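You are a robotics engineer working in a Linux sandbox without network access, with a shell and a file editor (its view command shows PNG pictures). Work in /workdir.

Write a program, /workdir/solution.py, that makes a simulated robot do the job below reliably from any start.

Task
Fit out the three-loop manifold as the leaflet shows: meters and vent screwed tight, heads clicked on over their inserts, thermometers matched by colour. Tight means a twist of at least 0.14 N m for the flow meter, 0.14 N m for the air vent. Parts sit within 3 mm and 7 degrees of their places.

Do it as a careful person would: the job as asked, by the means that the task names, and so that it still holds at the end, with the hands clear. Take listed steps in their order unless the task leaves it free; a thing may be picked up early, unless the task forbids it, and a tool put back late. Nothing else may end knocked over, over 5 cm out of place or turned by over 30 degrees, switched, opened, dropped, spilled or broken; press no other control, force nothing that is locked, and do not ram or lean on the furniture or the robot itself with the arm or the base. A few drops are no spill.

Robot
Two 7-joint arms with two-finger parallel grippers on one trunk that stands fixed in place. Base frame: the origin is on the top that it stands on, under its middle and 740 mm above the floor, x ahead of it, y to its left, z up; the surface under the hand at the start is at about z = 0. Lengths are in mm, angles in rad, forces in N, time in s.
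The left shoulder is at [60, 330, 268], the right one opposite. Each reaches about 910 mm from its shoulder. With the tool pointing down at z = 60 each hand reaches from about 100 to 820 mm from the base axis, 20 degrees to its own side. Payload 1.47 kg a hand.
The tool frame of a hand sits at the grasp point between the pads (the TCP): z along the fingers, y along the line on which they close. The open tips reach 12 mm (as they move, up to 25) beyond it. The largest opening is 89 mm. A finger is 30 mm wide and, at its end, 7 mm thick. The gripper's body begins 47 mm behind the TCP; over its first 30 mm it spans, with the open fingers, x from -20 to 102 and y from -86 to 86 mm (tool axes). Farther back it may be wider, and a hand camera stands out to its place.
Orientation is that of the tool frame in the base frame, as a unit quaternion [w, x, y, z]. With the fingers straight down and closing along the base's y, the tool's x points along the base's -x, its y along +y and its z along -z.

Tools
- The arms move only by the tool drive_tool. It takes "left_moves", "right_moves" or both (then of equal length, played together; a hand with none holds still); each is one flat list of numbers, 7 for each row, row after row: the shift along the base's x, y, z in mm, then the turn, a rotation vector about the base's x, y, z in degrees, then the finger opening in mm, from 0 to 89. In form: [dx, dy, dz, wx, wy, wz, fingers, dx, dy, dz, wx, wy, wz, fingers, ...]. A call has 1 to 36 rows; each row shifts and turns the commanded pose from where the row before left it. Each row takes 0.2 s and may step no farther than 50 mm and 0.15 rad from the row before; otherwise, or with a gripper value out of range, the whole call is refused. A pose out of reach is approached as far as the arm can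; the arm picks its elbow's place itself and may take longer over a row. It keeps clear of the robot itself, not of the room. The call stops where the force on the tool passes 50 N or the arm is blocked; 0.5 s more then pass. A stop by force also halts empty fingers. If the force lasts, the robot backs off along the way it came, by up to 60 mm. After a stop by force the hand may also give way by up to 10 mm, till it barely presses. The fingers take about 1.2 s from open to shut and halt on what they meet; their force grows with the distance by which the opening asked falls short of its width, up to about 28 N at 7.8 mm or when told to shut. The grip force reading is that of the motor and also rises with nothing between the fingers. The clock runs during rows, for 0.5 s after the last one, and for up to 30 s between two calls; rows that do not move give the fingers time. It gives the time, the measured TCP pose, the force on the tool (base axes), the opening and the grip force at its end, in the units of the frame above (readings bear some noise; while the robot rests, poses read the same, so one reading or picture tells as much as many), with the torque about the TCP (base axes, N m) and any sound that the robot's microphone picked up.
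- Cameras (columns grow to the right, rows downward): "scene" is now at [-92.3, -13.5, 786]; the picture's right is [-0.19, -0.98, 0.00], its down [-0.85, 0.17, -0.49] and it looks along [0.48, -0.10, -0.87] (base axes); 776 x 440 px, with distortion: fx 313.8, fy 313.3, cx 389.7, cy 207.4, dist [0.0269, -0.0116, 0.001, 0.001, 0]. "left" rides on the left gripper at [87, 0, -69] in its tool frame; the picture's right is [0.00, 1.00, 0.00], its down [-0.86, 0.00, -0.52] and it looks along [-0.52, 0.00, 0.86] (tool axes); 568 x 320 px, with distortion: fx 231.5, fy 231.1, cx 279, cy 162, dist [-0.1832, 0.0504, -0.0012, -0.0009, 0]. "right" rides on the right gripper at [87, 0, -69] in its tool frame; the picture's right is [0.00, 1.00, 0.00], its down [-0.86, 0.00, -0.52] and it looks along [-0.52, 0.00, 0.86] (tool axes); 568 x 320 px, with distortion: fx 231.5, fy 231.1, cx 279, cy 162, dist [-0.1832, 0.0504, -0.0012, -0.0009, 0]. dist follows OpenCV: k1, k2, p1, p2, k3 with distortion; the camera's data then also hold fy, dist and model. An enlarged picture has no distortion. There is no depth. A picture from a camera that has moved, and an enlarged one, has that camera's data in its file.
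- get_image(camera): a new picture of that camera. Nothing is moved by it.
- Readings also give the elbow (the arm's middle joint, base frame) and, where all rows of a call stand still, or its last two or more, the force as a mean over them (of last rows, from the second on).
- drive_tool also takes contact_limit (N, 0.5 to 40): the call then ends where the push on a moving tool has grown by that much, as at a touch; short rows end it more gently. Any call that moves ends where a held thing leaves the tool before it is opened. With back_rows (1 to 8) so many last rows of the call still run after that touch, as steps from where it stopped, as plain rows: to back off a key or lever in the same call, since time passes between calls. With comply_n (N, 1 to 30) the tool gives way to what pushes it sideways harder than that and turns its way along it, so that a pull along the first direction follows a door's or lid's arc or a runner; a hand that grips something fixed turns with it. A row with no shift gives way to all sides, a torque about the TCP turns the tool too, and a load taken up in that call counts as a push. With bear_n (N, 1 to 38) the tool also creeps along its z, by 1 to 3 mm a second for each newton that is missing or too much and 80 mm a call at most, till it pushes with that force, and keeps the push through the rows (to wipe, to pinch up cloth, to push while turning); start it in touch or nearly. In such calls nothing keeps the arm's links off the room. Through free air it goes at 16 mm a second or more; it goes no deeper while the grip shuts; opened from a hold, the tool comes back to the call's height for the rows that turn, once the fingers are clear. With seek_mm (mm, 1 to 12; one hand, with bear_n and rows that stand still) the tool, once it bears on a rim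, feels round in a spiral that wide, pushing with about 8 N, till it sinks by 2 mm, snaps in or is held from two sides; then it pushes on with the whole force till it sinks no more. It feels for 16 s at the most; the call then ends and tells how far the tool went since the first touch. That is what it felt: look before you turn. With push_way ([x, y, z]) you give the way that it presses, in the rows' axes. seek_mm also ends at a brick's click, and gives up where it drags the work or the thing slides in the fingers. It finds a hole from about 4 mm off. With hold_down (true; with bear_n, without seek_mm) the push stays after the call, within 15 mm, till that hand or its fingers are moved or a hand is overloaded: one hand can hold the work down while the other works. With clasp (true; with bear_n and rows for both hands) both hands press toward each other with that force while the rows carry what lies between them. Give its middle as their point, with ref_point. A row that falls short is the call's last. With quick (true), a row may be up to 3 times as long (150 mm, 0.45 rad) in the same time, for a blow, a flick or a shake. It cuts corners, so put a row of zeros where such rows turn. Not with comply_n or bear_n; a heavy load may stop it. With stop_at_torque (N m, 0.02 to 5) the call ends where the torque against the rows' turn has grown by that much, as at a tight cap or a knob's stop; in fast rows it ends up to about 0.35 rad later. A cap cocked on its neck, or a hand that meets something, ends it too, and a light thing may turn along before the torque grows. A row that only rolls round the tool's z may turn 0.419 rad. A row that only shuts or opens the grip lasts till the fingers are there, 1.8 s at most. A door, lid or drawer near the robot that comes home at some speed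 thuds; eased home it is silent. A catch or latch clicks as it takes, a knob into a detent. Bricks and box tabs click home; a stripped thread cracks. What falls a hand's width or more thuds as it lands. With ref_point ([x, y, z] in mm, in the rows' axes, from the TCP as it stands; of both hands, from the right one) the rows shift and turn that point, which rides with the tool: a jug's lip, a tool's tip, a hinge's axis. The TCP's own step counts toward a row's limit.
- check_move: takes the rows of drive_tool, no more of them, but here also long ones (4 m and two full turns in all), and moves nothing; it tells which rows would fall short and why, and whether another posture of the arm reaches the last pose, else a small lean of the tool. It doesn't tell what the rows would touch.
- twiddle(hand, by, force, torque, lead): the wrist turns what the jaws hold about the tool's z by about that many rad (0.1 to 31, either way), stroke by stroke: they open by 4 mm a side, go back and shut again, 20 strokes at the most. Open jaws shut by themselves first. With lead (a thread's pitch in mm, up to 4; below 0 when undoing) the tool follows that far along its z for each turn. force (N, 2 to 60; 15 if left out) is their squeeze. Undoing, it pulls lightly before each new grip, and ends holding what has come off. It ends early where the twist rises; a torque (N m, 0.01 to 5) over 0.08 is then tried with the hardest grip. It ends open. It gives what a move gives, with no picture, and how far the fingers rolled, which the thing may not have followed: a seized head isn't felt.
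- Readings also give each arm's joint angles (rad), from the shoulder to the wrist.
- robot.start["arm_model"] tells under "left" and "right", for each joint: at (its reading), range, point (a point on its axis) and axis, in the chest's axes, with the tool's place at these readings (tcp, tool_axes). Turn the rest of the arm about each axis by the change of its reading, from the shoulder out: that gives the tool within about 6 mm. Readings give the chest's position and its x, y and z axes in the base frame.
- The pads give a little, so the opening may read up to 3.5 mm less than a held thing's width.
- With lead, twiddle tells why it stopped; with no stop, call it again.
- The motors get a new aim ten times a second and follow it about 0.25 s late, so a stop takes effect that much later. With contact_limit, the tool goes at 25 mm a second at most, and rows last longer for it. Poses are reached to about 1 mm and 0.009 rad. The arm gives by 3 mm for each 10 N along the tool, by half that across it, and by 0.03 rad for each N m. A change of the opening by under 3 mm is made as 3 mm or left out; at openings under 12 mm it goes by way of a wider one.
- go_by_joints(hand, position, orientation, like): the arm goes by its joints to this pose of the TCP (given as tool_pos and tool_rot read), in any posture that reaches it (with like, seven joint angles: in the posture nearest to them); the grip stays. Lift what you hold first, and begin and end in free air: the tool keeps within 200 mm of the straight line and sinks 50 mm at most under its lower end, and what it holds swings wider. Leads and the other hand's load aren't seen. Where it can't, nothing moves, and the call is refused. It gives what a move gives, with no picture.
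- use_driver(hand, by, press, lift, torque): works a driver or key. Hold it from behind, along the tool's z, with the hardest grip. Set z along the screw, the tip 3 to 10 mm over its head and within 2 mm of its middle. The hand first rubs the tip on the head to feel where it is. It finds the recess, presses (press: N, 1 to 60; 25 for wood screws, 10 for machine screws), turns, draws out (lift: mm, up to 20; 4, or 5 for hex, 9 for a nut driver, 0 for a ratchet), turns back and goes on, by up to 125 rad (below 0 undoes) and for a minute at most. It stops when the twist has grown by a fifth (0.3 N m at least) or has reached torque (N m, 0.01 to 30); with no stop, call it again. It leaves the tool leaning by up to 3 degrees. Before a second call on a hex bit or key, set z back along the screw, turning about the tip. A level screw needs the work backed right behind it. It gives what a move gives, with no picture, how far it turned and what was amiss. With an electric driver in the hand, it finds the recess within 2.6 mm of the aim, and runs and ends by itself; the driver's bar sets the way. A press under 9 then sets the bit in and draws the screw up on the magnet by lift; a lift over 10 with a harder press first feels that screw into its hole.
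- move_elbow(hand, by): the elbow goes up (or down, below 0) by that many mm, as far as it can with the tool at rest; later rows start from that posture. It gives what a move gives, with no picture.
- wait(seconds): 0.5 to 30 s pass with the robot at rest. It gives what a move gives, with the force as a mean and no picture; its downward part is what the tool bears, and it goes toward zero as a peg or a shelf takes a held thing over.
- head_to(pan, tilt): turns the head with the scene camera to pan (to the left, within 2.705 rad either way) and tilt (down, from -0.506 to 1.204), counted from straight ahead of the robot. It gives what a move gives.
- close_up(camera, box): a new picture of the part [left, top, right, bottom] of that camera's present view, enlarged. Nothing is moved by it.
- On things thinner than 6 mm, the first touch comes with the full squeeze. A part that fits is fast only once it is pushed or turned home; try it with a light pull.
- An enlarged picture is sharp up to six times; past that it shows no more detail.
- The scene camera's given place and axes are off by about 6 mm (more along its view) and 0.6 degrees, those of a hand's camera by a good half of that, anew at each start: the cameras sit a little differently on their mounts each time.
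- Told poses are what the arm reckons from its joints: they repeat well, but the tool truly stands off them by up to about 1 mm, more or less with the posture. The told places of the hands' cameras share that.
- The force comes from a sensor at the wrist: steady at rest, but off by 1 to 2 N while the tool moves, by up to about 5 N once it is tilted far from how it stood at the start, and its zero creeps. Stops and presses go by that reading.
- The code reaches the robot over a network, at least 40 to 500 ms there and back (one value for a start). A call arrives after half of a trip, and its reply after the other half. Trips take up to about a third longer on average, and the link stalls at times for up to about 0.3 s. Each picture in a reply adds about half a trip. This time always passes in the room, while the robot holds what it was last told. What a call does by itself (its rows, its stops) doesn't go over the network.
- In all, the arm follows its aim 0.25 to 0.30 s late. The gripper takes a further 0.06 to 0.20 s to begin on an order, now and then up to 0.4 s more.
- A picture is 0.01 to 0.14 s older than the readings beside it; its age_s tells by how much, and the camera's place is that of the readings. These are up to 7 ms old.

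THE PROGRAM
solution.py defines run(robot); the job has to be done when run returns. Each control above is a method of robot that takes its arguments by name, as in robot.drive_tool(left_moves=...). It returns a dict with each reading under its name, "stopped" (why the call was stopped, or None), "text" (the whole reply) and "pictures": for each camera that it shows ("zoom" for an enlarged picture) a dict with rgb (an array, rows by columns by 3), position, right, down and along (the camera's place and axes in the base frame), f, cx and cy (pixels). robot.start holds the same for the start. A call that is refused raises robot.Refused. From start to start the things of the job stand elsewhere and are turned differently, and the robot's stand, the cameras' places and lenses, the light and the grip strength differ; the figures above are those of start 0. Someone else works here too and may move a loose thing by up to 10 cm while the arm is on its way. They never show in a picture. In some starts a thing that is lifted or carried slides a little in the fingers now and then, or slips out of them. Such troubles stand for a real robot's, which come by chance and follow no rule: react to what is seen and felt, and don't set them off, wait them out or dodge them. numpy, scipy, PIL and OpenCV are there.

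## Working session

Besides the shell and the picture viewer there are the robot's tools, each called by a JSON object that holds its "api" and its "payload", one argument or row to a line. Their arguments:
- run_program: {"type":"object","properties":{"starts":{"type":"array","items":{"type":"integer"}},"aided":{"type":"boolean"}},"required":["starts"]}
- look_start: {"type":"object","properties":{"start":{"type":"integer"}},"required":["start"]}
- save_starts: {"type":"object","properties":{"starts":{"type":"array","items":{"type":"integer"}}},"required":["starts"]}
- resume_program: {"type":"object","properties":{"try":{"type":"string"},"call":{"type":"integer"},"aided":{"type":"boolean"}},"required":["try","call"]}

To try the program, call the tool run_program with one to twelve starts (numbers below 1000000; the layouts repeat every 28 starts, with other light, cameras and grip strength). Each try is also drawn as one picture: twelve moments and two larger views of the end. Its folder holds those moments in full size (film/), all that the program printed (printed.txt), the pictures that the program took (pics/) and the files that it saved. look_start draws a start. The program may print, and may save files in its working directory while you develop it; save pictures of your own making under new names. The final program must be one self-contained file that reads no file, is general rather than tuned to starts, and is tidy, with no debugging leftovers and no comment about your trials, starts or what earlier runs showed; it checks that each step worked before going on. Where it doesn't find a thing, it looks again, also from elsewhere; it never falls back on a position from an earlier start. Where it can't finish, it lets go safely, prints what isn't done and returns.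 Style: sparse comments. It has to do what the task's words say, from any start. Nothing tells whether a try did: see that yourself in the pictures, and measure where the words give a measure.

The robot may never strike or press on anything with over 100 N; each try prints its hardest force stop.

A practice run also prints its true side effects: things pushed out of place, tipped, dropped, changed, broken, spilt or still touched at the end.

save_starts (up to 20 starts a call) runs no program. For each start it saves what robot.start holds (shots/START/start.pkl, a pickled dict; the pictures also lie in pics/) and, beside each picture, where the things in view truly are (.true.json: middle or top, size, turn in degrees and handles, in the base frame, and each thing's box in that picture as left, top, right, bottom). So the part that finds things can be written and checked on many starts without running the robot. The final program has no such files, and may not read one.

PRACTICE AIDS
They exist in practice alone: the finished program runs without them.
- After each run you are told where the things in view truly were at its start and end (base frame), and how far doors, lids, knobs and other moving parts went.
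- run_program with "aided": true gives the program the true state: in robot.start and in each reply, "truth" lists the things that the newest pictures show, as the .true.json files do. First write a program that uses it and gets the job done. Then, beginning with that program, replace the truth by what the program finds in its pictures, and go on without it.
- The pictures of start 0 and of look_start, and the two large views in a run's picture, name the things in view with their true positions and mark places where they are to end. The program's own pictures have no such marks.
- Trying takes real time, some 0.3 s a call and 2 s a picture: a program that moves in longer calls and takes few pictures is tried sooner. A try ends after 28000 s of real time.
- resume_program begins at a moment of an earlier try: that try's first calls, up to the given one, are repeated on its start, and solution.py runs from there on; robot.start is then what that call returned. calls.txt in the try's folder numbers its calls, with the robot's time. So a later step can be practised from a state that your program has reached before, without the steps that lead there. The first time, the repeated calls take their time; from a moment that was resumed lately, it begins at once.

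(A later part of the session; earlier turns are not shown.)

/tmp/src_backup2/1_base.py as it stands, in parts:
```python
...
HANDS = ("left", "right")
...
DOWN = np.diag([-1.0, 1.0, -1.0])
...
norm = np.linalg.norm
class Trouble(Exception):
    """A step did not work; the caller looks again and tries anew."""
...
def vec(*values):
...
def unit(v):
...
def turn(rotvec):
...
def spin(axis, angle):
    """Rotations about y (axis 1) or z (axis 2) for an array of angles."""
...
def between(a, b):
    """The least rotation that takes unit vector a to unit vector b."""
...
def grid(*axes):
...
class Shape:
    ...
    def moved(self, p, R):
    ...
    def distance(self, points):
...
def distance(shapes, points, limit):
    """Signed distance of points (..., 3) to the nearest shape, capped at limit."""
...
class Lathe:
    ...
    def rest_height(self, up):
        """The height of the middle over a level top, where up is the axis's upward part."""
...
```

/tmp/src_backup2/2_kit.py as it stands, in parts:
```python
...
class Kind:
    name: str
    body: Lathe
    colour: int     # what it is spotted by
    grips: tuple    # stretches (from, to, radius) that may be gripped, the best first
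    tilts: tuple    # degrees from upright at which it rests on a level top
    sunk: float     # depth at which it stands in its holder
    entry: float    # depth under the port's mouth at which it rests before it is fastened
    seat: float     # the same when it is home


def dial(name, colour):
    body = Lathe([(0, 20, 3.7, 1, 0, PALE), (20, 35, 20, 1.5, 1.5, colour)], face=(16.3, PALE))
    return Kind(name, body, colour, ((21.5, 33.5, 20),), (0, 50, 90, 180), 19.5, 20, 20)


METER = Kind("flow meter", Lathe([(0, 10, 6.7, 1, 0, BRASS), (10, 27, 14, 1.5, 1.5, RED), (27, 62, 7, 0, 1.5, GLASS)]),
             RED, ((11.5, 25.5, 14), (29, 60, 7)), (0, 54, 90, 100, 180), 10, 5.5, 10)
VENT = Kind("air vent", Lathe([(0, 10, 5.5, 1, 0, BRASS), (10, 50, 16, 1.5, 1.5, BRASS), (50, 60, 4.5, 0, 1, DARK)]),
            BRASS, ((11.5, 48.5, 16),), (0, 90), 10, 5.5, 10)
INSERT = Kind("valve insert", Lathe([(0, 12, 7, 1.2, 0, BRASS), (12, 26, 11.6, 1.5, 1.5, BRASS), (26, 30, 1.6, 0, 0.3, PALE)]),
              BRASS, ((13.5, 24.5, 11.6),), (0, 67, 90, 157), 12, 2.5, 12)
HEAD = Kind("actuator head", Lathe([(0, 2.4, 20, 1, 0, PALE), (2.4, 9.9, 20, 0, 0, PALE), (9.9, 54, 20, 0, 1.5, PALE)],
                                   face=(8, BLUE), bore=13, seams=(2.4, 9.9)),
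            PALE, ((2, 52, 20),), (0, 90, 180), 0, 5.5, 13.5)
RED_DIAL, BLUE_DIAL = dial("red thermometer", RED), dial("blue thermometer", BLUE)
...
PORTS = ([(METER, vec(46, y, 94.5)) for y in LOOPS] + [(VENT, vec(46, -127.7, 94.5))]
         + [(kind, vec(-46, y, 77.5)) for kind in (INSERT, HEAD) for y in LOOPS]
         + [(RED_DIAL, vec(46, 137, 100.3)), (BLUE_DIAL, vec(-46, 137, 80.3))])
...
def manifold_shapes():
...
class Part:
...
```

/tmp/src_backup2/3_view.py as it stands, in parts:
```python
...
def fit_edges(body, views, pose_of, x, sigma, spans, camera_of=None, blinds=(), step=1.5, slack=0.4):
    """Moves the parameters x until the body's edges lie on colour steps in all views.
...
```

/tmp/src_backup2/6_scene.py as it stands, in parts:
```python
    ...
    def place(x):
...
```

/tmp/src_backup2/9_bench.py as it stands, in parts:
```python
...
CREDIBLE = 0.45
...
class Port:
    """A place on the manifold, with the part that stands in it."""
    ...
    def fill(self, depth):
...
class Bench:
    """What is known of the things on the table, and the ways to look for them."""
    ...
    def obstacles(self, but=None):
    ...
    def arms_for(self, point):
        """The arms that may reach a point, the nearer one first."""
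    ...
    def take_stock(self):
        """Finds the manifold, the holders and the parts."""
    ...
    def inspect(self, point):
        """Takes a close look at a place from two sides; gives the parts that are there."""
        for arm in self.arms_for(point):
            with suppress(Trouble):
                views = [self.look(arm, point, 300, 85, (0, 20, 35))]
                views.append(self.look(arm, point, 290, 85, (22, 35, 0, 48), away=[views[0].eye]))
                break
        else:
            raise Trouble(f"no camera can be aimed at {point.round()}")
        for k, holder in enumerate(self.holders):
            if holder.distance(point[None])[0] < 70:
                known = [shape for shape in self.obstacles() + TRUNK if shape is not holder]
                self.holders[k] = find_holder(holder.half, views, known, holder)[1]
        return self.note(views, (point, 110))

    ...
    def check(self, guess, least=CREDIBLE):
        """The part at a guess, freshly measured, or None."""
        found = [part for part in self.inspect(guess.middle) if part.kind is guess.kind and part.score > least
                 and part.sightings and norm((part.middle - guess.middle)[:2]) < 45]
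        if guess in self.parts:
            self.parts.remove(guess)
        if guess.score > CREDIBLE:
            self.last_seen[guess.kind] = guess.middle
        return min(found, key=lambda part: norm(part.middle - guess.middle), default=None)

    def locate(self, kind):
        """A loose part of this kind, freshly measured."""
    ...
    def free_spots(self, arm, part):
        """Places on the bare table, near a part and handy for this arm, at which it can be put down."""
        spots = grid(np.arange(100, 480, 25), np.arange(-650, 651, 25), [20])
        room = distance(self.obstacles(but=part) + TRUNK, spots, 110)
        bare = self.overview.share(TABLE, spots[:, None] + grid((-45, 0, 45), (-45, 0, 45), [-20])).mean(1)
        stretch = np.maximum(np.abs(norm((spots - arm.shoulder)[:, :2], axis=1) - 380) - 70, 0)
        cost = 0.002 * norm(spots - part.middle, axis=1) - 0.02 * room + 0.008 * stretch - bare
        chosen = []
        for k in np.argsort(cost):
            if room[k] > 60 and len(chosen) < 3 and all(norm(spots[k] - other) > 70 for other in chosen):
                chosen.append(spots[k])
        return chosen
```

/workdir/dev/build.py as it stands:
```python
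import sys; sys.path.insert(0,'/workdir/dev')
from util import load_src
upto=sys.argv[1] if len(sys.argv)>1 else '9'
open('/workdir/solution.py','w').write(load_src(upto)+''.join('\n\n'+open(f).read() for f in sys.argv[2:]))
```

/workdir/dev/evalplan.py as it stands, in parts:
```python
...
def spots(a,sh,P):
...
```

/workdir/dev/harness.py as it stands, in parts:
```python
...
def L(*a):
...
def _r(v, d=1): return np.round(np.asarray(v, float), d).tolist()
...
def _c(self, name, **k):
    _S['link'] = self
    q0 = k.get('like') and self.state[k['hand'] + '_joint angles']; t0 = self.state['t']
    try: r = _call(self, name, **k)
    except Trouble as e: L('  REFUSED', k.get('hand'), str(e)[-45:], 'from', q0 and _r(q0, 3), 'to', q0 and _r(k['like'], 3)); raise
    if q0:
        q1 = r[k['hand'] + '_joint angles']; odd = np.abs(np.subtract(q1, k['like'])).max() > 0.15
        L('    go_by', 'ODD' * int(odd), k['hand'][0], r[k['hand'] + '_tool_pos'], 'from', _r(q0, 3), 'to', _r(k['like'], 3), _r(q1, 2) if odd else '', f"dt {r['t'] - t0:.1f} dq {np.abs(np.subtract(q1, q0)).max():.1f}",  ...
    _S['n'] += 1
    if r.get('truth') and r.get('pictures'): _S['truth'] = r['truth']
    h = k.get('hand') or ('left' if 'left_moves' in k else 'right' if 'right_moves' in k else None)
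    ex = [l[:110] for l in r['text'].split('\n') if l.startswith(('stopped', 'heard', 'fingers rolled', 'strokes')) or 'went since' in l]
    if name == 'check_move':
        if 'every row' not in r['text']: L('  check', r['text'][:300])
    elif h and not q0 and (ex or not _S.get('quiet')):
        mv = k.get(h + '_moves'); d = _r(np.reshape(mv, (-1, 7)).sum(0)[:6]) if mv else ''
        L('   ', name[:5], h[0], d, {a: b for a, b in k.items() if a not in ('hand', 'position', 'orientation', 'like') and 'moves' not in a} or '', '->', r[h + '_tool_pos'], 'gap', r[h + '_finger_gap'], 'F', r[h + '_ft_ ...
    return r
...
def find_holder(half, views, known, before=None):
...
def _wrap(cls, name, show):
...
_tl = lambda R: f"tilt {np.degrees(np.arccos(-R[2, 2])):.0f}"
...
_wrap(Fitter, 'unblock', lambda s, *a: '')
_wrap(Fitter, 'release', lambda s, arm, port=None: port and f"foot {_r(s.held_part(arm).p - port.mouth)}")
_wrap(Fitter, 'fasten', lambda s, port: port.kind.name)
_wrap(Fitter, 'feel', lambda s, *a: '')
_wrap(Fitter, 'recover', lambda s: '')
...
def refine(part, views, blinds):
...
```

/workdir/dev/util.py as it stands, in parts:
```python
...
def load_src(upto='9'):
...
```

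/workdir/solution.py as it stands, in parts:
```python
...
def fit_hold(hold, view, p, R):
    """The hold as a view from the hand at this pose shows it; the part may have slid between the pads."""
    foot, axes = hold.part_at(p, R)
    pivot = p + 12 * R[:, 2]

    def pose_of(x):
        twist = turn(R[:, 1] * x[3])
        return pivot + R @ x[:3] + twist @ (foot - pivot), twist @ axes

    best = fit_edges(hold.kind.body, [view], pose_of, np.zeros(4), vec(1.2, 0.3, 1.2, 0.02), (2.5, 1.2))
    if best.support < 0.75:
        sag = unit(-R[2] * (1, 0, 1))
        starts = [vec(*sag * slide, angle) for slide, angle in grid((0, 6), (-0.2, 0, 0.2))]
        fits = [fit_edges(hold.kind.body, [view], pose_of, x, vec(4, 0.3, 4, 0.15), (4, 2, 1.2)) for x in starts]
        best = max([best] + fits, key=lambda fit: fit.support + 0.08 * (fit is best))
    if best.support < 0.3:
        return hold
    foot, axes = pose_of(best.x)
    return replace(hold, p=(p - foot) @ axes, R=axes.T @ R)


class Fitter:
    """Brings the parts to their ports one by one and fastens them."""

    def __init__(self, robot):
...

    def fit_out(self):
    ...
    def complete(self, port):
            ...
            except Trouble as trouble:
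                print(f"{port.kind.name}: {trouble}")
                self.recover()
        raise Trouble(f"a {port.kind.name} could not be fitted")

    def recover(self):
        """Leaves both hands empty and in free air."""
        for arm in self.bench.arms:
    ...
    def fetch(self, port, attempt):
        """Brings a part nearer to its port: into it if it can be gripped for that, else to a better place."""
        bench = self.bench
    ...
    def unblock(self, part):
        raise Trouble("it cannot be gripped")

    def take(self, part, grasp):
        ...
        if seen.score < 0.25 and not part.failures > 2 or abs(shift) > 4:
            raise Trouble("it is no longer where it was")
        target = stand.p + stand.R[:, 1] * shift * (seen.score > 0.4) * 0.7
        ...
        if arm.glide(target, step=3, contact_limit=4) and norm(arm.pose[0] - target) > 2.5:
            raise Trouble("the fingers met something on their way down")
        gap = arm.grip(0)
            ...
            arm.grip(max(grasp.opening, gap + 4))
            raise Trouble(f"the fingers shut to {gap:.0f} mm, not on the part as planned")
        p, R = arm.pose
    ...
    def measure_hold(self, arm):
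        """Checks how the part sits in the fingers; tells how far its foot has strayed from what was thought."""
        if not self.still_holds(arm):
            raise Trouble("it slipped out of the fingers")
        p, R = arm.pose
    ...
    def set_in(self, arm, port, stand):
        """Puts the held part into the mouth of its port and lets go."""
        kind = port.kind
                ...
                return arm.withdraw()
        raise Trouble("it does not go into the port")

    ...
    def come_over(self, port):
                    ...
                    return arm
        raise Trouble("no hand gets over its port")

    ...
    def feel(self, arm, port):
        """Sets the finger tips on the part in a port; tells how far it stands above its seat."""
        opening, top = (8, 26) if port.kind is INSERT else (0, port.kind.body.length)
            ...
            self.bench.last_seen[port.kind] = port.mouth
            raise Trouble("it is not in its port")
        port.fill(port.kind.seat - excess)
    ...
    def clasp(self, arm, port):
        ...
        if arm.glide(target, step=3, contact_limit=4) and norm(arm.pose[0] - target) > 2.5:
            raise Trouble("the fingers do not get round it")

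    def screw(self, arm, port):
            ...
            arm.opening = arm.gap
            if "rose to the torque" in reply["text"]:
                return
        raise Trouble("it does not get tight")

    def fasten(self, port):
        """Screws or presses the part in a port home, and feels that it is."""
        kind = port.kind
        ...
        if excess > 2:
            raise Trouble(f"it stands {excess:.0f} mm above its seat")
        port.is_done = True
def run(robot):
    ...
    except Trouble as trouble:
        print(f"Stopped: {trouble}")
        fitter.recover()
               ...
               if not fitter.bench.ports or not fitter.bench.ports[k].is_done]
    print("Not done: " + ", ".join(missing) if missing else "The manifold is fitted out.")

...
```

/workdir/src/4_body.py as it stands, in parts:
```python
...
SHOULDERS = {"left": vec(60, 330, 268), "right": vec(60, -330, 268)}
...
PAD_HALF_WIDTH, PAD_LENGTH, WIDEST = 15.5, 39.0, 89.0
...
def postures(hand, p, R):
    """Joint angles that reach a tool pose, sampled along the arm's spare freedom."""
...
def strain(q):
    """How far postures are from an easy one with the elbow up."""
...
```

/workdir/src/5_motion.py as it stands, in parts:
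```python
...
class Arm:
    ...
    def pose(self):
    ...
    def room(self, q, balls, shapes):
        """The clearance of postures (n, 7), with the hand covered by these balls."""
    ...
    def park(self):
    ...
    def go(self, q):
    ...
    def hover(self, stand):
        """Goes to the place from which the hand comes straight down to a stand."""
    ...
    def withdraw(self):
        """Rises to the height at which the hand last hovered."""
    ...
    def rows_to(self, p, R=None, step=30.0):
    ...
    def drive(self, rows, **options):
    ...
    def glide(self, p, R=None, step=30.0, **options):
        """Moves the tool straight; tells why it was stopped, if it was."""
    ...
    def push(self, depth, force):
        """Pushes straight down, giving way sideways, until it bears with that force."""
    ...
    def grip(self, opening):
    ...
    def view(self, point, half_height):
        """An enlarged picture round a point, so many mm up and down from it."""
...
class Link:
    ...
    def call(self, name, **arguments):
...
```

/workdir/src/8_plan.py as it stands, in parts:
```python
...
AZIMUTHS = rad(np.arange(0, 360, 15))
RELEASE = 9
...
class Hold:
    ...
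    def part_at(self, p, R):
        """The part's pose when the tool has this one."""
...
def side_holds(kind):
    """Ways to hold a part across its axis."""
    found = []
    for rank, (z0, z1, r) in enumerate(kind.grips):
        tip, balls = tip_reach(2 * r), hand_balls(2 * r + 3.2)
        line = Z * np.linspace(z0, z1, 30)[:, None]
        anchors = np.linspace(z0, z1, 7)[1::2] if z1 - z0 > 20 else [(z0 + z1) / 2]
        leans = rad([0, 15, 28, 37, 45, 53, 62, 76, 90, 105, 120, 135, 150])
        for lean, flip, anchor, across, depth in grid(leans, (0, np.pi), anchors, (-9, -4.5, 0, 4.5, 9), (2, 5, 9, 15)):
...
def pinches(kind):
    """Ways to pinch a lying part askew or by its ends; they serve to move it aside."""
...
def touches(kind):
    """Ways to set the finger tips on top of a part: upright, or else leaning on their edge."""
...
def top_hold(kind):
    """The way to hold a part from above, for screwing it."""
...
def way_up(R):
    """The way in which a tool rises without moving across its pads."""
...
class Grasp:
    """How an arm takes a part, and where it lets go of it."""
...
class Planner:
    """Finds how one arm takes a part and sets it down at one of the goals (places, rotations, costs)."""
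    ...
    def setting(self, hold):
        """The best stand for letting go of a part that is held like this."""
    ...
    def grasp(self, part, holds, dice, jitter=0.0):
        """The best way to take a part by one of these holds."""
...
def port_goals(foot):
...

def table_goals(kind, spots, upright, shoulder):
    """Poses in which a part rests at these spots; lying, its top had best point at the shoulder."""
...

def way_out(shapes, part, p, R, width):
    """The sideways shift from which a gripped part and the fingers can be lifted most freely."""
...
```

```bash
cd /workdir && cat > src/9_job.py <<'EOF'


# ---------------------------------------------------------------- the job

TWIST, LEAD = 0.28, 1.5     # N m to which threads are tightened, mm per turn
APPROACH = 26               # height over a mouth at which a held part is measured for the last time
DETOUR = 2.5                # cost of putting a part down and taking it anew


def fit_hold(hold, view, p, R):
    """The hold as a view from the hand at this pose shows it; the part may have slid between the pads."""
    foot, axes = hold.part_at(p, R)
    pivot = p + 12 * R[:, 2]

    def pose_of(x):
        twist = turn(R[:, 1] * x[3])
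        return pivot + R @ x[:3] + twist @ (foot - pivot), twist @ axes

    best = fit_edges(hold.kind.body, [view], pose_of, np.zeros(4), vec(1.2, 0.3, 1.2, 0.02), (2.5, 1.2))
    if best.support < 0.75:
        sag = unit(-R[2] * (1, 0, 1))
        starts = [vec(*sag * slide, angle) for slide, angle in grid((0, 6), (-0.2, 0, 0.2))]
        fits = [fit_edges(hold.kind.body, [view], pose_of, x, vec(4, 0.3, 4, 0.15), (4, 2, 1.2)) for x in starts]
        best = max([best] + fits, key=lambda fit: fit.support + 0.08 * (fit is best))
    seen, axes = pose_of(best.x)
    if best.support < 0.3 or (norm(seen - foot) < 1.5 and abs(best.x[3]) < 0.045):
        return hold
    return replace(hold, p=(p - seen) @ axes, R=axes.T @ R)


def line_up(arm, hold, foot):
    """The tool pose at which a part, held like this, stands upright with its foot at a point."""
    p, R = arm.pose
    R = between(hold.part_at(p, R)[1][:, 2], Z) @ R
    return foot + R @ hold.R.T @ hold.p, R


class Fitter:
    """Brings the parts to their ports one by one and fastens them."""

    def __init__(self, robot):
        self.bench = Bench(robot)

    def fit_out(self):
        self.bench.take_stock()
        for port in self.bench.ports:
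            self.complete(port)

    def complete(self, port):
        for attempt in range(14):
            try:
                if port.part is None:
                    self.fetch(port, attempt)
                if port.part:
                    return self.fasten(port)
            except Trouble as trouble:
                print(f"{port.kind.name}: {trouble}")
                self.recover()
        raise Trouble(f"a {port.kind.name} could not be fitted")

    def recover(self):
        """Leaves both hands empty and in free air."""
        for arm in self.bench.arms:
            for _ in range(3):
                with suppress(Trouble):
                    if self.still_holds(arm):
                        self.put_down(arm)
            with suppress(Trouble):
                if arm.hold:
                    self.lower(arm, arm.pose[0] * (1, 1, 0))
                arm.withdraw()
            arm.above = None

    # ------------------------------------------------------------ taking

    def fetch(self, port, attempt):
        """Brings a part nearer to its port: into it if it can be gripped for that, else to a better place."""
        bench = self.bench
        part = bench.locate(port.kind)
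        goals = port_goals(port.foot(port.kind.entry))
        direct = self.plan(part, side_holds(part.kind), lambda arm: goals)
        aside = self.plan_aside(part) if direct.cost > DETOUR + 1 else direct
        part.failures += 1
        if direct.arm and direct.cost <= aside.cost + DETOUR + 0.3 * attempt:
            self.take(part, direct)
            self.set_in(direct.arm, port, direct.setting)
        elif aside.arm:
            self.take(part, aside)
            self.put_down(aside.arm, aside.setting)
        else:
            self.unblock(part)

    def plan(self, part, holds, goals_for):
        """The best grasp of either arm; after failures other ones get their chance."""
        bench, jitter = self.bench, 0.5 * min(part.failures, 3)
        grasps = [Planner(arm, bench.obstacles(but=part), goals_for(arm)).grasp(part, holds, bench.dice, jitter)
                  for arm in bench.arms_for(part.middle)]
        return min(grasps, key=lambda grasp: grasp.cost, default=Grasp(np.inf))

    def plan_aside(self, part):
        def goals_for(arm):
            return table_goals(part.kind, self.bench.free_spots(arm, part), [part.axis[2] > 0.75], arm.shoulder)

        return self.plan(part, side_holds(part.kind) + pinches(part.kind), goals_for)

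    def unblock(self, part):
        raise Trouble("it cannot be gripped")

    def take(self, part, grasp):
        bench, arm, hold, stand = self.bench, grasp.arm, grasp.hold, grasp.stand
        arm.hover(stand)
        arm.grip(grasp.opening)
        shapes = bench.obstacles(but=part)
        seen = refine(part, [arm.view(part.middle, 55)], shapes)
        shift = (seen.middle - part.middle) @ stand.R[:, 1]
        if (seen.score < 0.25 and part.failures < 3) or abs(shift) > 4:
            raise Trouble("it is no longer where it was")
        target = stand.p + stand.R[:, 1] * shift * (seen.score > 0.4) * 0.7
        arm.glide(target + stand.rise * way_up(stand.R), stand.R)
        if arm.glide(target, step=3, contact_limit=4) and norm(arm.pose[0] - target) > 2.5:
            raise Trouble("the fingers met something on their way down")
        gap = arm.grip(0)
        if not (hold.width - 4 < gap < hold.width + 2 if hold.is_firm else gap > 8):
            arm.grip(max(grasp.opening, gap + 4))
            raise Trouble(f"the fingers shut to {gap:.0f} mm, not on the part as planned")
        p, R = arm.pose
        miss = (p - stand.p) @ R * (1, 0, 1)
        arm.hold = replace(hold, p=hold.p + hold.R @ miss)
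        bench.parts.remove(part)
        if distance(bench.holders, part.p + 3 * part.axis, 1) > 0:
            way = way_out(shapes, part, p, R, hold.width)
            if way.any():
                arm.glide(p + way + 3 * Z, step=3, contact_limit=6)
        arm.withdraw()

    # ------------------------------------------------------------ carrying and putting

    def still_holds(self, arm):
        if arm.hold and arm.gap < arm.hold.width - 4:
            self.bench.link.call("wait", seconds=1)
            if arm.gap < 2.5:
                self.bench.last_seen[arm.hold.kind] = arm.pose[0]
                arm.hold = None
            else:
                arm.hold = replace(arm.hold, width=arm.gap, is_firm=False)
        return arm.hold is not None

    def measure_hold(self, arm):
        """Checks how the part sits in the fingers; tells how far its foot has strayed from what was thought."""
        if not self.still_holds(arm):
            raise Trouble("it slipped out of the fingers")
        before = self.held_part(arm)
        if arm.hold.is_firm:
            arm.hold = fit_hold(arm.hold, arm.view(before.middle, 45), *arm.pose)
        return norm(self.held_part(arm).p - before.p)

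    def held_part(self, arm):
        foot, axes = arm.hold.part_at(*arm.pose)
        return Part(arm.hold.kind, foot, axes[:, 2], CREDIBLE + 0.2)

    def carry(self, arm, goals, stand):
        """Brings the held part over the stand, or else over the best of the goals that the arm gets to."""
        for _ in range(4):
            stand = stand or Planner(arm, self.bench.obstacles(), goals).setting(arm.hold)
            if stand.p is None:
                break
            with suppress(Trouble):
                arm.hover(stand)
                return stand
            self.measure_hold(arm)
            stand = None
        raise Trouble("it cannot be brought to its place as it is held")

    def let_go(self, arm):
        arm.hold = None
        arm.grip(min(arm.gap + RELEASE, WIDEST))

    def lower(self, arm, target):
        """Lowers the held part until it bears on something, and leaves it there."""
        arm.above = arm.above or arm.pose[0][2]
        arm.glide(target, step=2, contact_limit=3)
        if self.still_holds(arm):
            self.bench.parts.append(self.held_part(arm))
            self.let_go(arm)
        arm.withdraw()

    def put_down(self, arm, stand=None):
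        arm.withdraw()
        if self.measure_hold(arm) > 4:
            stand = None
        part = self.held_part(arm)
        goals = table_goals(part.kind, self.bench.free_spots(arm, part), [False, True], arm.shoulder)
        stand = self.carry(arm, goals, stand)
        arm.glide(stand.p + 22 * way_up(stand.R), stand.R, step=10, contact_limit=5)
        self.lower(arm, stand.p - 20 * way_up(stand.R))

    def set_in(self, arm, port, stand):
        """Puts the held part into the mouth of its port and lets go."""
        kind, goals = port.kind, port_goals(port.foot(port.kind.entry))
        self.carry(arm, goals, stand if self.measure_hold(arm) < 4 else None)
        for _ in range(4):
            if not arm.hold.is_firm:
                break
            stopped = arm.glide(*line_up(arm, arm.hold, port.foot(-APPROACH)), step=10, contact_limit=5)
            if self.measure_hold(arm) > 4:
                self.carry(arm, goals, None)
            elif not stopped and self.enter(arm, port):
                if kind is INSERT:
                    arm.push(14, 20)
                port.fill(kind.entry)
                self.let_go(arm)
                return arm.withdraw()
        raise Trouble("it does not go into the port")

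    def enter(self, arm, port):
        """Lowers the held part into the mouth, feeling round for it if need be; tells whether it is in."""
        def is_in():
            return arm.gap < 2.5 or port.mouth[2] - self.held_part(arm).p[2] > port.kind.caught

        arm.glide(*line_up(arm, arm.hold, port.foot(4 - APPROACH)), step=3)
        arm.glide(arm.pose[0] - (APPROACH + port.kind.entry) * Z, step=1.8, contact_limit=3)
        arm.push(9, 7)
        if not is_in():
            arm.drive(arm.rows_to(arm.pose[0]) * 4, seek_mm=5, bear_n=6, push_way=[0, 0, -1])
        return is_in()

    # ------------------------------------------------------------ fastening

    def come_over(self, port):
        """Brings a hand over the part in a port; gives its arm and the way in which it is to touch the part."""
        bench, kind = self.bench, port.kind
        goals = port_goals(port.foot(kind.seat))
        ways = [(top_hold(kind), touches(kind)[0])] if kind in (METER, VENT) else [(t, t) for t in touches(kind)]
        for _ in range(4):
            planners = [Planner(arm, bench.obstacles(but=port.part), goals) for arm in bench.arms_for(port.mouth)]
            choices = [(planner.setting(hold), planner.arm, touch) for planner in planners for hold, touch in ways]
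            stand, arm, touch = min(choices, key=lambda way: way[0].cost + 0.7 * way[1].is_parked + way[2].cost)
            if stand.p is None:
                break
            with suppress(Trouble):
                arm.hover(stand)
                arm.grip(touch.width)
                return arm, touch
        raise Trouble("no hand gets over its port")

    def feel(self, arm, port, touch):
        """Sets the finger tips on the part in a port; tells how far it stands above its seat."""
        seated, R = line_up(arm, touch, port.foot(port.kind.seat))
        arm.glide(seated + (port.kind.seat + 10) * Z, R, step=12, contact_limit=4)
        arm.grip(touch.width)
        arm.glide(seated - 6 * Z, step=1.5, contact_limit=2.5)
        excess = arm.pose[0][2] - seated[2]
        if excess < -4:
            port.part = None
            self.bench.last_seen[port.kind] = port.mouth
            raise Trouble("it is not in its port")
        port.fill(port.kind.seat - excess)
        return excess

    def screw(self, arm, port):
        """Turns the part in a port until it is tight."""
        hold = top_hold(port.kind)
        arm.glide(arm.pose[0] + 7 * Z)
        arm.grip(hold.width + 13)
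        target = port.part.p + hold.p
        if arm.glide(target, step=3, contact_limit=4) and norm(arm.pose[0] - target) > 2.5:
            raise Trouble("the fingers do not get round it")
        for _ in range(4):
            reply = self.bench.link.call("twiddle", hand=arm.hand, by=25, force=15, torque=TWIST, lead=LEAD)
            arm.opening = arm.gap
            if "rose to the torque" in reply["text"]:
                return
        raise Trouble("it does not get tight")

    def fasten(self, port):
        """Screws or presses the part in a port home, and feels that it is."""
        arm, touch = self.come_over(port)
        excess = self.feel(arm, port, touch)
        if port.kind in (METER, VENT):
            self.screw(arm, port)
            excess = self.feel(arm, port, touch)
        elif port.kind in (INSERT, HEAD) or excess > 1.5:
            for force in (36, 40) if port.kind in (INSERT, HEAD) else (8, 15):
                arm.push(excess + 18, force)
                excess = self.feel(arm, port, touch)
                if excess < 1.5:
                    break
        arm.withdraw()
        if excess > 2:
            raise Trouble(f"it stands {excess:.0f} mm above its seat")
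        port.is_done = True


def run(robot):
    fitter = Fitter(robot)
    try:
        fitter.fit_out()
    except Trouble as trouble:
        print(f"Stopped: {trouble}")
        fitter.recover()
    for arm in fitter.bench.arms:
        with suppress(Trouble):
            arm.park()
    missing = [kind.name for k, (kind, _) in enumerate(PORTS)
               if not fitter.bench.ports or not fitter.bench.ports[k].is_done]
    print("Not done: " + ", ".join(missing) if missing else "The manifold is fitted out.")
EOF
python3 - <<'EOF'
def rep(a,b):
    global s
    assert s.count(a)==1,(s.count(a),a); s=s.replace(a,b)
s=open('src/8_plan.py').read()
a=s.index("def table_goals("); b=s.index("def way_out(")
s=s[:a]+'''def table_goals(kind, spots, uprights, shoulder):
    """Poses in which a part stands or lies at these spots, the first ones preferred; its top had best face the arm."""
    rank, azimuth, upright = grid(np.arange(len(spots)), AZIMUTHS[::2], uprights).T
    turns = spin(2, azimuth) @ spin(1, (upright - 1) * np.pi / 2)
    axes = turns[:, :, 2]
    middles = spots[rank.astype(int)] * (1, 1, 0) + kind.body.rest_height(axes[:, 2])[:, None] * Z
    facing = (axes * unit((shoulder - middles) * (1, 1, 0))).sum(1)
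    return middles - axes * kind.body.length / 2, turns, 0.3 * (1 - facing) + 0.05 * rank


'''+s[b:]
open('src/8_plan.py','w').write(s)
s=open('src/9_bench.py').read()
rep("""        spots = grid(np.arange(100, 480, 25), np.arange(-650, 651, 25), [20])
""","""        spots = grid(np.arange(100, 430, 25), np.arange(-650, 651, 25), [20])
""")
rep("""        chosen = []
        for k in np.argsort(cost):
            if room[k] > 60 and len(chosen) < 3 and all(norm(spots[k] - other) > 70 for other in chosen):
                chosen.append(spots[k])
        return chosen""","""        cost -= 0.006 * distance(self.clutter, spots, 170)
        chosen = []
        for k in np.argsort(cost):
            if len(chosen) < 3 and all(norm(spots[k] - other) > 70 for other in chosen):
                chosen.append(spots[k])
        return np.array(chosen)""")
rep("""        cost = 0.002 * norm(spots - part.middle, axis=1) - 0.02 * room + 0.008 * stretch - bare
""","""        cost = 0.002 * norm(spots - part.middle, axis=1) - 0.02 * room + 5 * (room < 60) + 0.008 * stretch - bare
""")
rep("""        found = [part for part in self.inspect(guess.middle) if part.kind is guess.kind and part.score > least
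                 and part.sightings and norm((part.middle - guess.middle)[:2]) < 45]
        if guess in self.parts:""","""        found = []
        with suppress(Trouble):
            found = self.inspect(np.minimum(guess.middle, (np.inf, np.inf, 45)))
        found = [part for part in found if part.kind is guess.kind and part.score > least
                 and part.sightings and norm((part.middle - guess.middle)[:2]) < 45]
        if guess in self.parts:""")
rep("""                self.holders[k] = find_holder(holder.half, views, known, holder)[1]
""","""                score, found = find_holder(holder.half, views, known, holder)
                if score > 0.4:
                    self.holders[k] = found
""")
open('src/9_bench.py','w').write(s)
s=open('src/2_kit.py').read()
rep("""    entry: float    # depth under the port's mouth at which it rests before it is fastened
    seat: float     # the same when it is home
""","""    caught: float   # depth under the port's mouth from which it may be let go of
    entry: float    # depth at which it rests before it is fastened
    seat: float     # depth at which it is home
""")
rep("19.5, 20, 20)","19.5, 8, 20, 20)")
rep("(0, 54, 90, 100, 180), 10, 5.5, 10)","(0, 54, 90, 100, 180), 10, 1.5, 5.5, 10)")
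rep("(0, 90), 10, 5.5, 10)","(0, 90), 10, 1.5, 5.5, 10)")
rep("12, 2.5, 12)","12, 1.5, 2.5, 12)")
rep("0, 5.5, 13.5)","0, -4, 5.5, 13.5)")
open('src/2_kit.py','w').write(s)
s=open('dev/harness.py').read()
rep("""_wrap(Fitter, 'release', lambda s, arm, port=None: port and f"foot {_r(s.held_part(arm).p - port.mouth)}")
""","""_wrap(Fitter, 'let_go', lambda s, arm: f"foot {_r(s.held_part(arm).p)}")
_wrap(Fitter, 'enter', lambda s, arm, port: _r(port.mouth))
_wrap(Arm, 'hover', lambda s, st: f"{s.hand} {_r(st.p, 0)} {_tl(st.R)}")
""")
rep("""_wrap(Fitter, 'feel', lambda s, *a: '')""","""_wrap(Fitter, 'feel', lambda s, arm, port, t: _tl(arm.pose[1]))""")
rep("""        L('    go_by', 'ODD'""","""        if odd or r['stopped']: L('    go_by', 'ODD'""")
open('dev/harness.py','w').write(s)
EOF
cat > dev/evalports.py <<'EOF'
import sys; sys.path.insert(0,'/workdir/dev')
from util import *
exec(load_src('9'))
class Fake:
    def __init__(s):
        s.start={}
        for h in HANDS:
            sd=1 if h=='left' else -1; R=spin(2,-sd*np.pi/2)@DOWN; p=SHOULDERS[h]+vec(-20,sd*400,90)
            q=postures(h,p,R); q=q[strain(q).argmin()]; w=Rotation.from_matrix(R).as_quat()
            s.start.update({h+'_joint angles':q,h+'_finger_gap':60,h+'_tool_pos':p,h+'_tool_rot':[w[3],*w[:3]]})
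if __name__=='__main__':
  for p in ((240,-245),(290,-195),(290,105),(290,55)):
    f=Fitter(Fake()); b=f.bench; p=vec(*p,0); b.clutter=[]; b.manifold=[s.moved(p,np.eye(3)) for s in manifold_shapes()]
    b.ports=[Port(k,p+m) for k,m in PORTS]; print(p)
    for port in b.ports:
        kind=port.kind; out=[]; t0=time.time()
        for arm in b.arms_for(port.mouth):
            pl=Planner(arm,b.obstacles(),port_goals(port.foot(kind.entry))); H=side_holds(kind); H=H[::max(1,len(H)//40)]
            c=np.array([pl.setting(h).cost for h in H]); lean=np.degrees(np.arccos([-h.R[2,2] for h in H]))
            out.append(f"{arm.hand[0]} ok {np.isfinite(c)[lean<70].mean():.2f} min {c.min():.1f} leans {sorted(set(lean[np.isfinite(c)].round().astype(int).tolist()))}")
            pl=Planner(arm,b.obstacles(),port_goals(port.foot(kind.seat)))
            out.append(' '.join(f"{pl.setting(h).cost:.1f}" for h in ([top_hold(kind)] if kind in (METER,VENT) else touches(kind))))
        print('  ',kind.name[:12],port.mouth[:2],' | '.join(out)); port.fill(kind.seat)
EOF
python3 dev/evalports.py | cut -c1-230
```

```text
[ 240. -245.    0.]
   flow meter [ 286. -180.] r ok 1.00 min 0.1 leans [0, 15, 28, 37, 45, 53, 62] | 0.6 | l ok 1.00 min 0.2 leans [0, 15, 28, 37, 45, 53, 62] | 0.5
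   flow meter [ 286. -245.] r ok 1.00 min 0.1 leans [0, 15, 28, 37, 45, 53, 62] | 0.7 | l ok 1.00 min 0.2 leans [0, 15, 28, 37, 45, 53, 62] | 0.7
   flow meter [ 286. -310.] r ok 1.00 min 0.1 leans [0, 15, 28, 37, 45, 53, 62] | 0.7 | l ok 0.85 min 0.5 leans [0, 15, 28, 37, 45, 53, 62] | 0.9
   air vent [ 286.  -372.7] r ok 1.00 min 0.1 leans [0, 15, 28, 37, 45, 53, 62] | 0.2 | l ok 0.57 min 0.7 leans [15, 28, 37, 45, 53, 62] | inf
   valve insert [ 194. -180.] r ok 0.71 min 0.2 leans [0, 15, 28, 37, 45, 53, 62] | 1.0 0.6 0.2 0.7 0.2 0.9 0.4 | l ok 0.71 min 0.2 leans [0, 15, 28, 37, 45, 53, 62] | 0.3 0.2 0.3 0.3 0.4 0.4 0.5
   valve insert [ 194. -245.] r ok 0.57 min 0.3 leans [15, 28, 37, 45, 53, 62] | inf 0.8 0.3 0.8 0.2 1.0 0.4 | l ok 0.19 min 0.6 leans [28, 45, 53, 62] | inf inf inf inf 0.5 inf 0.6
   valve insert [ 194. -310.] r ok 0.38 min 0.4 leans [15, 28, 37, 45, 62] | inf inf 0.6 0.9 0.3 1.0 0.4 | l ok 0.00 min inf leans [] | inf inf inf inf inf inf 0.9
   actuator hea [ 194. -180.] r ok 1.00 min 0.2 leans [0, 15, 28, 37, 45, 53, 62] | 0.4 0.5 0.2 0.6 0.2 0.8 0.3 | l ok 0.95 min 0.2 leans [0, 15, 28, 37, 45, 53, 62] | 0.3 0.2 0.2 0.3 0.3 0.4 0.5
   actuator hea [ 194. -245.] r ok 0.59 min 0.3 leans [15, 28, 37, 45, 53, 62] | inf 0.7 0.3 0.7 0.2 0.9 0.3 | l ok 0.32 min 0.4 leans [28, 37, 45, 53, 62] | inf inf inf inf 0.5 inf 0.5
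   actuator hea [ 194. -310.] r ok 0.50 min 0.2 leans [15, 28, 37, 45, 53] | inf inf 0.3 0.8 0.2 0.9 0.3 | l ok 0.05 min 1.1 leans [37] | inf inf inf inf inf inf 0.9
   red thermome [ 286. -108.] r ok 1.00 min 0.1 leans [0, 15, 28, 37, 45, 53, 62] | 0.2 0.3 0.2 0.6 0.2 0.8 0.4 | l ok 1.00 min 0.2 leans [0, 15, 28, 37, 45, 53, 62] | 0.2 0.2 0.2 0.3 0.3 0.4 0.4
   blue thermom [ 194. -108.] r ok 1.00 min 0.2 leans [0, 15, 28, 37, 45, 53, 62] | 0.2 0.5 0.2 0.6 0.3 0.9 0.4 | l ok 1.00 min 0.1 leans [0, 15, 28, 37, 45, 53, 62] | 0.2 0.2 0.3 0.4 0.3 0.5 0.8
[ 290. -195.    0.]
   flow meter [ 336. -130.] r ok 1.00 min 0.1 leans [0, 15, 28, 37, 45, 53, 62] | 0.5 | l ok 1.00 min 0.1 leans [0, 15, 28, 37, 45, 53, 62] | 0.6
   flow meter [ 336. -195.] r ok 1.00 min 0.1 leans [0, 15, 28, 37, 45, 53, 62] | 0.5 | l ok 1.00 min 0.2 leans [0, 15, 28, 37, 45, 53, 62] | 0.6
   flow meter [ 336. -260.] r ok 1.00 min 0.0 leans [0, 15, 28, 37, 45, 53, 62] | 0.5 | l ok 0.85 min 0.4 leans [0, 15, 28, 37, 45, 53, 62] | 0.8
   air vent [ 336.  -322.7] r ok 1.00 min 0.1 leans [0, 15, 28, 37, 45, 53, 62] | 0.2 | l ok 0.61 min 0.6 leans [15, 28, 37, 45, 53, 62] | inf
   valve insert [ 244. -130.] r ok 0.71 min 0.1 leans [0, 15, 28, 37, 45, 53, 62] | 0.2 0.4 0.1 0.6 0.3 0.9 0.4 | l ok 0.71 min 0.1 leans [0, 15, 28, 37, 45, 53, 62] | 0.2 0.2 0.2 0.6 0.3 0.9 0.4
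   valve insert [ 244. -195.] r ok 0.71 min 0.1 leans [0, 15, 28, 37, 45, 53, 62] | 0.4 0.5 0.2 0.6 0.2 0.9 0.5 | l ok 0.71 min 0.1 leans [0, 15, 28, 37, 45, 53, 62] | 0.1 0.3 0.2 0.3 0.3 0.8 0.5
   valve insert [ 244. -260.] r ok 0.71 min 0.2 leans [0, 15, 28, 37, 45, 53, 62] | 1.0 0.6 0.2 0.7 0.2 0.9 0.4 | l ok 0.67 min 0.3 leans [0, 15, 28, 37, 45, 53, 62] | 0.5 0.4 0.5 0.5 0.6 0.5 0.8
   actuator hea [ 244. -130.] r ok 1.00 min 0.1 leans [0, 15, 28, 37, 45, 53, 62] | 0.2 0.4 0.2 0.6 0.2 0.8 0.3 | l ok 1.00 min 0.1 leans [0, 15, 28, 37, 45, 53, 62] | 0.2 0.2 0.2 0.5 0.3 0.7 0.4
   actuator hea [ 244. -195.] r ok 0.86 min 0.1 leans [0, 15, 28, 37, 45, 53, 62] | 0.3 0.5 0.1 0.6 0.2 0.8 0.3 | l ok 0.77 min 0.1 leans [0, 15, 28, 37, 45, 53, 62] | 0.1 0.3 0.2 0.3 0.3 0.7 0.5
   actuator hea [ 244. -260.] r ok 0.86 min 0.1 leans [0, 15, 28, 37, 45, 53, 62] | 0.4 0.5 0.1 0.6 0.2 0.8 0.3 | l ok 0.73 min 0.3 leans [0, 15, 28, 37, 45, 53, 62] | 0.4 0.4 0.3 0.5 0.5 0.5 0.7
   red thermome [336. -58.] r ok 1.00 min 0.1 leans [0, 15, 28, 37, 45, 53, 62] | 0.2 0.2 0.2 0.4 0.3 0.8 0.4 | l ok 1.00 min 0.1 leans [0, 15, 28, 37, 45, 53, 62] | 0.2 0.2 0.2 0.4 0.3 0.7 0.4
   blue thermom [244. -58.] r ok 1.00 min 0.1 leans [0, 15, 28, 37, 45, 53, 62] | 0.2 0.4 0.2 0.6 0.3 0.9 0.4 | l ok 1.00 min 0.2 leans [0, 15, 28, 37, 45, 53, 62] | 0.2 0.2 0.2 0.4 0.3 0.6 0.8
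[290. 105.   0.]
   flow meter [336. 170.] l ok 1.00 min 0.1 leans [0, 15, 28, 37, 45, 53, 62] | 0.5 | r ok 1.00 min 0.2 leans [0, 15, 28, 37, 45, 53, 62] | 0.6
   flow meter [336. 105.] l ok 1.00 min 0.1 leans [0, 15, 28, 37, 45, 53, 62] | 0.6 | r ok 1.00 min 0.1 leans [0, 15, 28, 37, 45, 53, 62] | 0.6
   flow meter [336.  40.] l ok 1.00 min 0.1 leans [0, 15, 28, 37, 45, 53, 62] | 0.6 | r ok 1.00 min 0.1 leans [0, 15, 28, 37, 45, 53, 62] | 0.5
   air vent [336.  -22.7] r ok 1.00 min 0.1 leans [0, 15, 28, 37, 45, 53, 62] | 0.1 | l ok 1.00 min 0.1 leans [0, 15, 28, 37, 45, 53, 62] | 0.2
   valve insert [244. 170.] l ok 0.71 min 0.2 leans [0, 15, 28, 37, 45, 53, 62] | 0.3 0.5 0.2 0.6 0.3 0.9 0.4 | r ok 0.71 min 0.2 leans [0, 15, 28, 37, 45, 53, 62] | 0.2 0.2 0.2 0.3 0.3 0.9 0.5
   valve insert [244. 105.] l ok 0.71 min 0.2 leans [0, 15, 28, 37, 45, 53, 62] | 0.2 0.4 0.2 0.6 0.3 0.9 0.4 | r ok 0.71 min 0.2 leans [0, 15, 28, 37, 45, 53, 62] | 0.2 0.2 0.2 0.6 0.3 0.5 0.4
   valve insert [244.  40.] l ok 0.71 min 0.1 leans [0, 15, 28, 37, 45, 53, 62] | 0.2 0.3 0.3 0.6 0.3 0.9 0.4 | r ok 0.71 min 0.1 leans [0, 15, 28, 37, 45, 53, 62] | 0.2 0.2 0.2 0.4 0.3 0.7 0.4
   actuator hea [244. 170.] l ok 1.00 min 0.1 leans [0, 15, 28, 37, 45, 53, 62] | 0.2 0.4 0.1 0.6 0.3 0.8 0.4 | r ok 1.00 min 0.2 leans [0, 15, 28, 37, 45, 53, 62] | 0.2 0.3 0.2 0.3 0.3 0.7 0.4
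   actuator hea [244. 105.] l ok 1.00 min 0.1 leans [0, 15, 28, 37, 45, 53, 62] | 0.2 0.4 0.2 0.6 0.3 0.8 0.4 | r ok 1.00 min 0.1 leans [0, 15, 28, 37, 45, 53, 62] | 0.2 0.2 0.2 0.4 0.3 0.6 0.4
   actuator hea [244.  40.] l ok 1.00 min 0.1 leans [0, 15, 28, 37, 45, 53, 62] | 0.2 0.3 0.2 0.6 0.3 0.8 0.4 | r ok 1.00 min 0.2 leans [0, 15, 28, 37, 45, 53, 62] | 0.2 0.2 0.2 0.4 0.3 0.7 0.4
   red thermome [336. 242.] l ok 1.00 min 0.1 leans [0, 15, 28, 37, 45, 53, 62] | 0.2 0.4 0.1 0.5 0.3 0.7 0.3 | r ok 0.92 min 0.3 leans [0, 15, 28, 37, 45, 53, 62] | 0.3 0.4 0.4 0.5 0.6 0.6 0.7
   blue thermom [244. 242.] l ok 1.00 min 0.2 leans [0, 15, 28, 37, 45, 53, 62] | 0.8 0.6 0.2 0.7 0.2 0.9 0.4 | r ok 0.71 min 0.2 leans [0, 15, 28, 37, 45] | 0.3 0.3 0.3 0.4 0.4 0.5 1.2
[290.  55.   0.]
   flow meter [336. 120.] l ok 1.00 min 0.1 leans [0, 15, 28, 37, 45, 53, 62] | 0.6 | r ok 1.00 min 0.1 leans [0, 15, 28, 37, 45, 53, 62] | 0.6
   flow meter [336.  55.] l ok 1.00 min 0.1 leans [0, 15, 28, 37, 45, 53, 62] | 0.5 | r ok 1.00 min 0.1 leans [0, 15, 28, 37, 45, 53, 62] | 0.5
   flow meter [336. -10.] r ok 1.00 min 0.1 leans [0, 15, 28, 37, 45, 53, 62] | 0.7 | l ok 1.00 min 0.1 leans [0, 15, 28, 37, 45, 53, 62] | 0.6
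   air vent [336.  -72.7] r ok 1.00 min 0.1 leans [0, 15, 28, 37, 45, 53, 62] | 0.2 | l ok 1.00 min 0.1 leans [0, 15, 28, 37, 45, 53, 62] | 0.2
   valve insert [244. 120.] l ok 0.71 min 0.2 leans [0, 15, 28, 37, 45, 53, 62] | 0.2 0.4 0.2 0.6 0.3 0.8 0.4 | r ok 0.71 min 0.2 leans [0, 15, 28, 37, 45, 53, 62] | 0.2 0.2 0.2 0.6 0.3 0.9 0.5
   valve insert [244.  55.] l ok 0.71 min 0.1 leans [0, 15, 28, 37, 45, 53, 62] | 0.2 0.4 0.2 0.6 0.3 0.9 0.4 | r ok 0.71 min 0.1 leans [0, 15, 28, 37, 45, 53, 62] | 0.1 0.2 0.2 0.4 0.3 0.6 0.4
   valve insert [244. -10.] r ok 0.71 min 0.2 leans [0, 15, 28, 37, 45, 53, 62] | 0.2 0.2 0.2 0.6 0.3 1.0 0.5 | l ok 0.71 min 0.2 leans [0, 15, 28, 37, 45, 53, 62] | 0.2 0.2 0.2 0.5 0.3 0.9 0.4
   actuator hea [244. 120.] l ok 1.00 min 0.1 leans [0, 15, 28, 37, 45, 53, 62] | 0.2 0.4 0.2 0.6 0.3 0.8 0.4 | r ok 1.00 min 0.2 leans [0, 15, 28, 37, 45, 53, 62] | 0.2 0.2 0.2 0.4 0.3 0.7 0.4
   actuator hea [244.  55.] l ok 1.00 min 0.1 leans [0, 15, 28, 37, 45, 53, 62] | 0.2 0.3 0.2 0.6 0.3 0.8 0.4 | r ok 1.00 min 0.1 leans [0, 15, 28, 37, 45, 53, 62] | 0.2 0.2 0.2 0.3 0.3 0.6 0.4
   actuator hea [244. -10.] r ok 1.00 min 0.1 leans [0, 15, 28, 37, 45, 53, 62] | 0.2 0.2 0.2 0.6 0.3 0.8 0.4 | l ok 1.00 min 0.1 leans [0, 15, 28, 37, 45, 53, 62] | 0.2 0.3 0.2 0.5 0.3 0.8 0.4
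   red thermome [336. 192.] l ok 1.00 min 0.1 leans [0, 15, 28, 37, 45, 53, 62] | 0.2 0.3 0.1 0.6 0.2 0.8 0.3 | r ok 1.00 min 0.2 leans [0, 15, 28, 37, 45, 53, 62] | 0.2 0.2 0.2 0.3 0.3 0.4 0.5
   blue thermom [244. 192.] l ok 1.00 min 0.1 leans [0, 15, 28, 37, 45, 53, 62] | 0.3 0.5 0.1 0.6 0.2 0.8 0.5 | r ok 0.71 min 0.2 leans [0, 15, 28, 37, 45] | 0.2 0.2 0.2 0.3 0.3 0.7 1.0
```

```bash
cd /workdir && python3 dev/build.py 9 dev/harness.py
```

```text
(no output)
```

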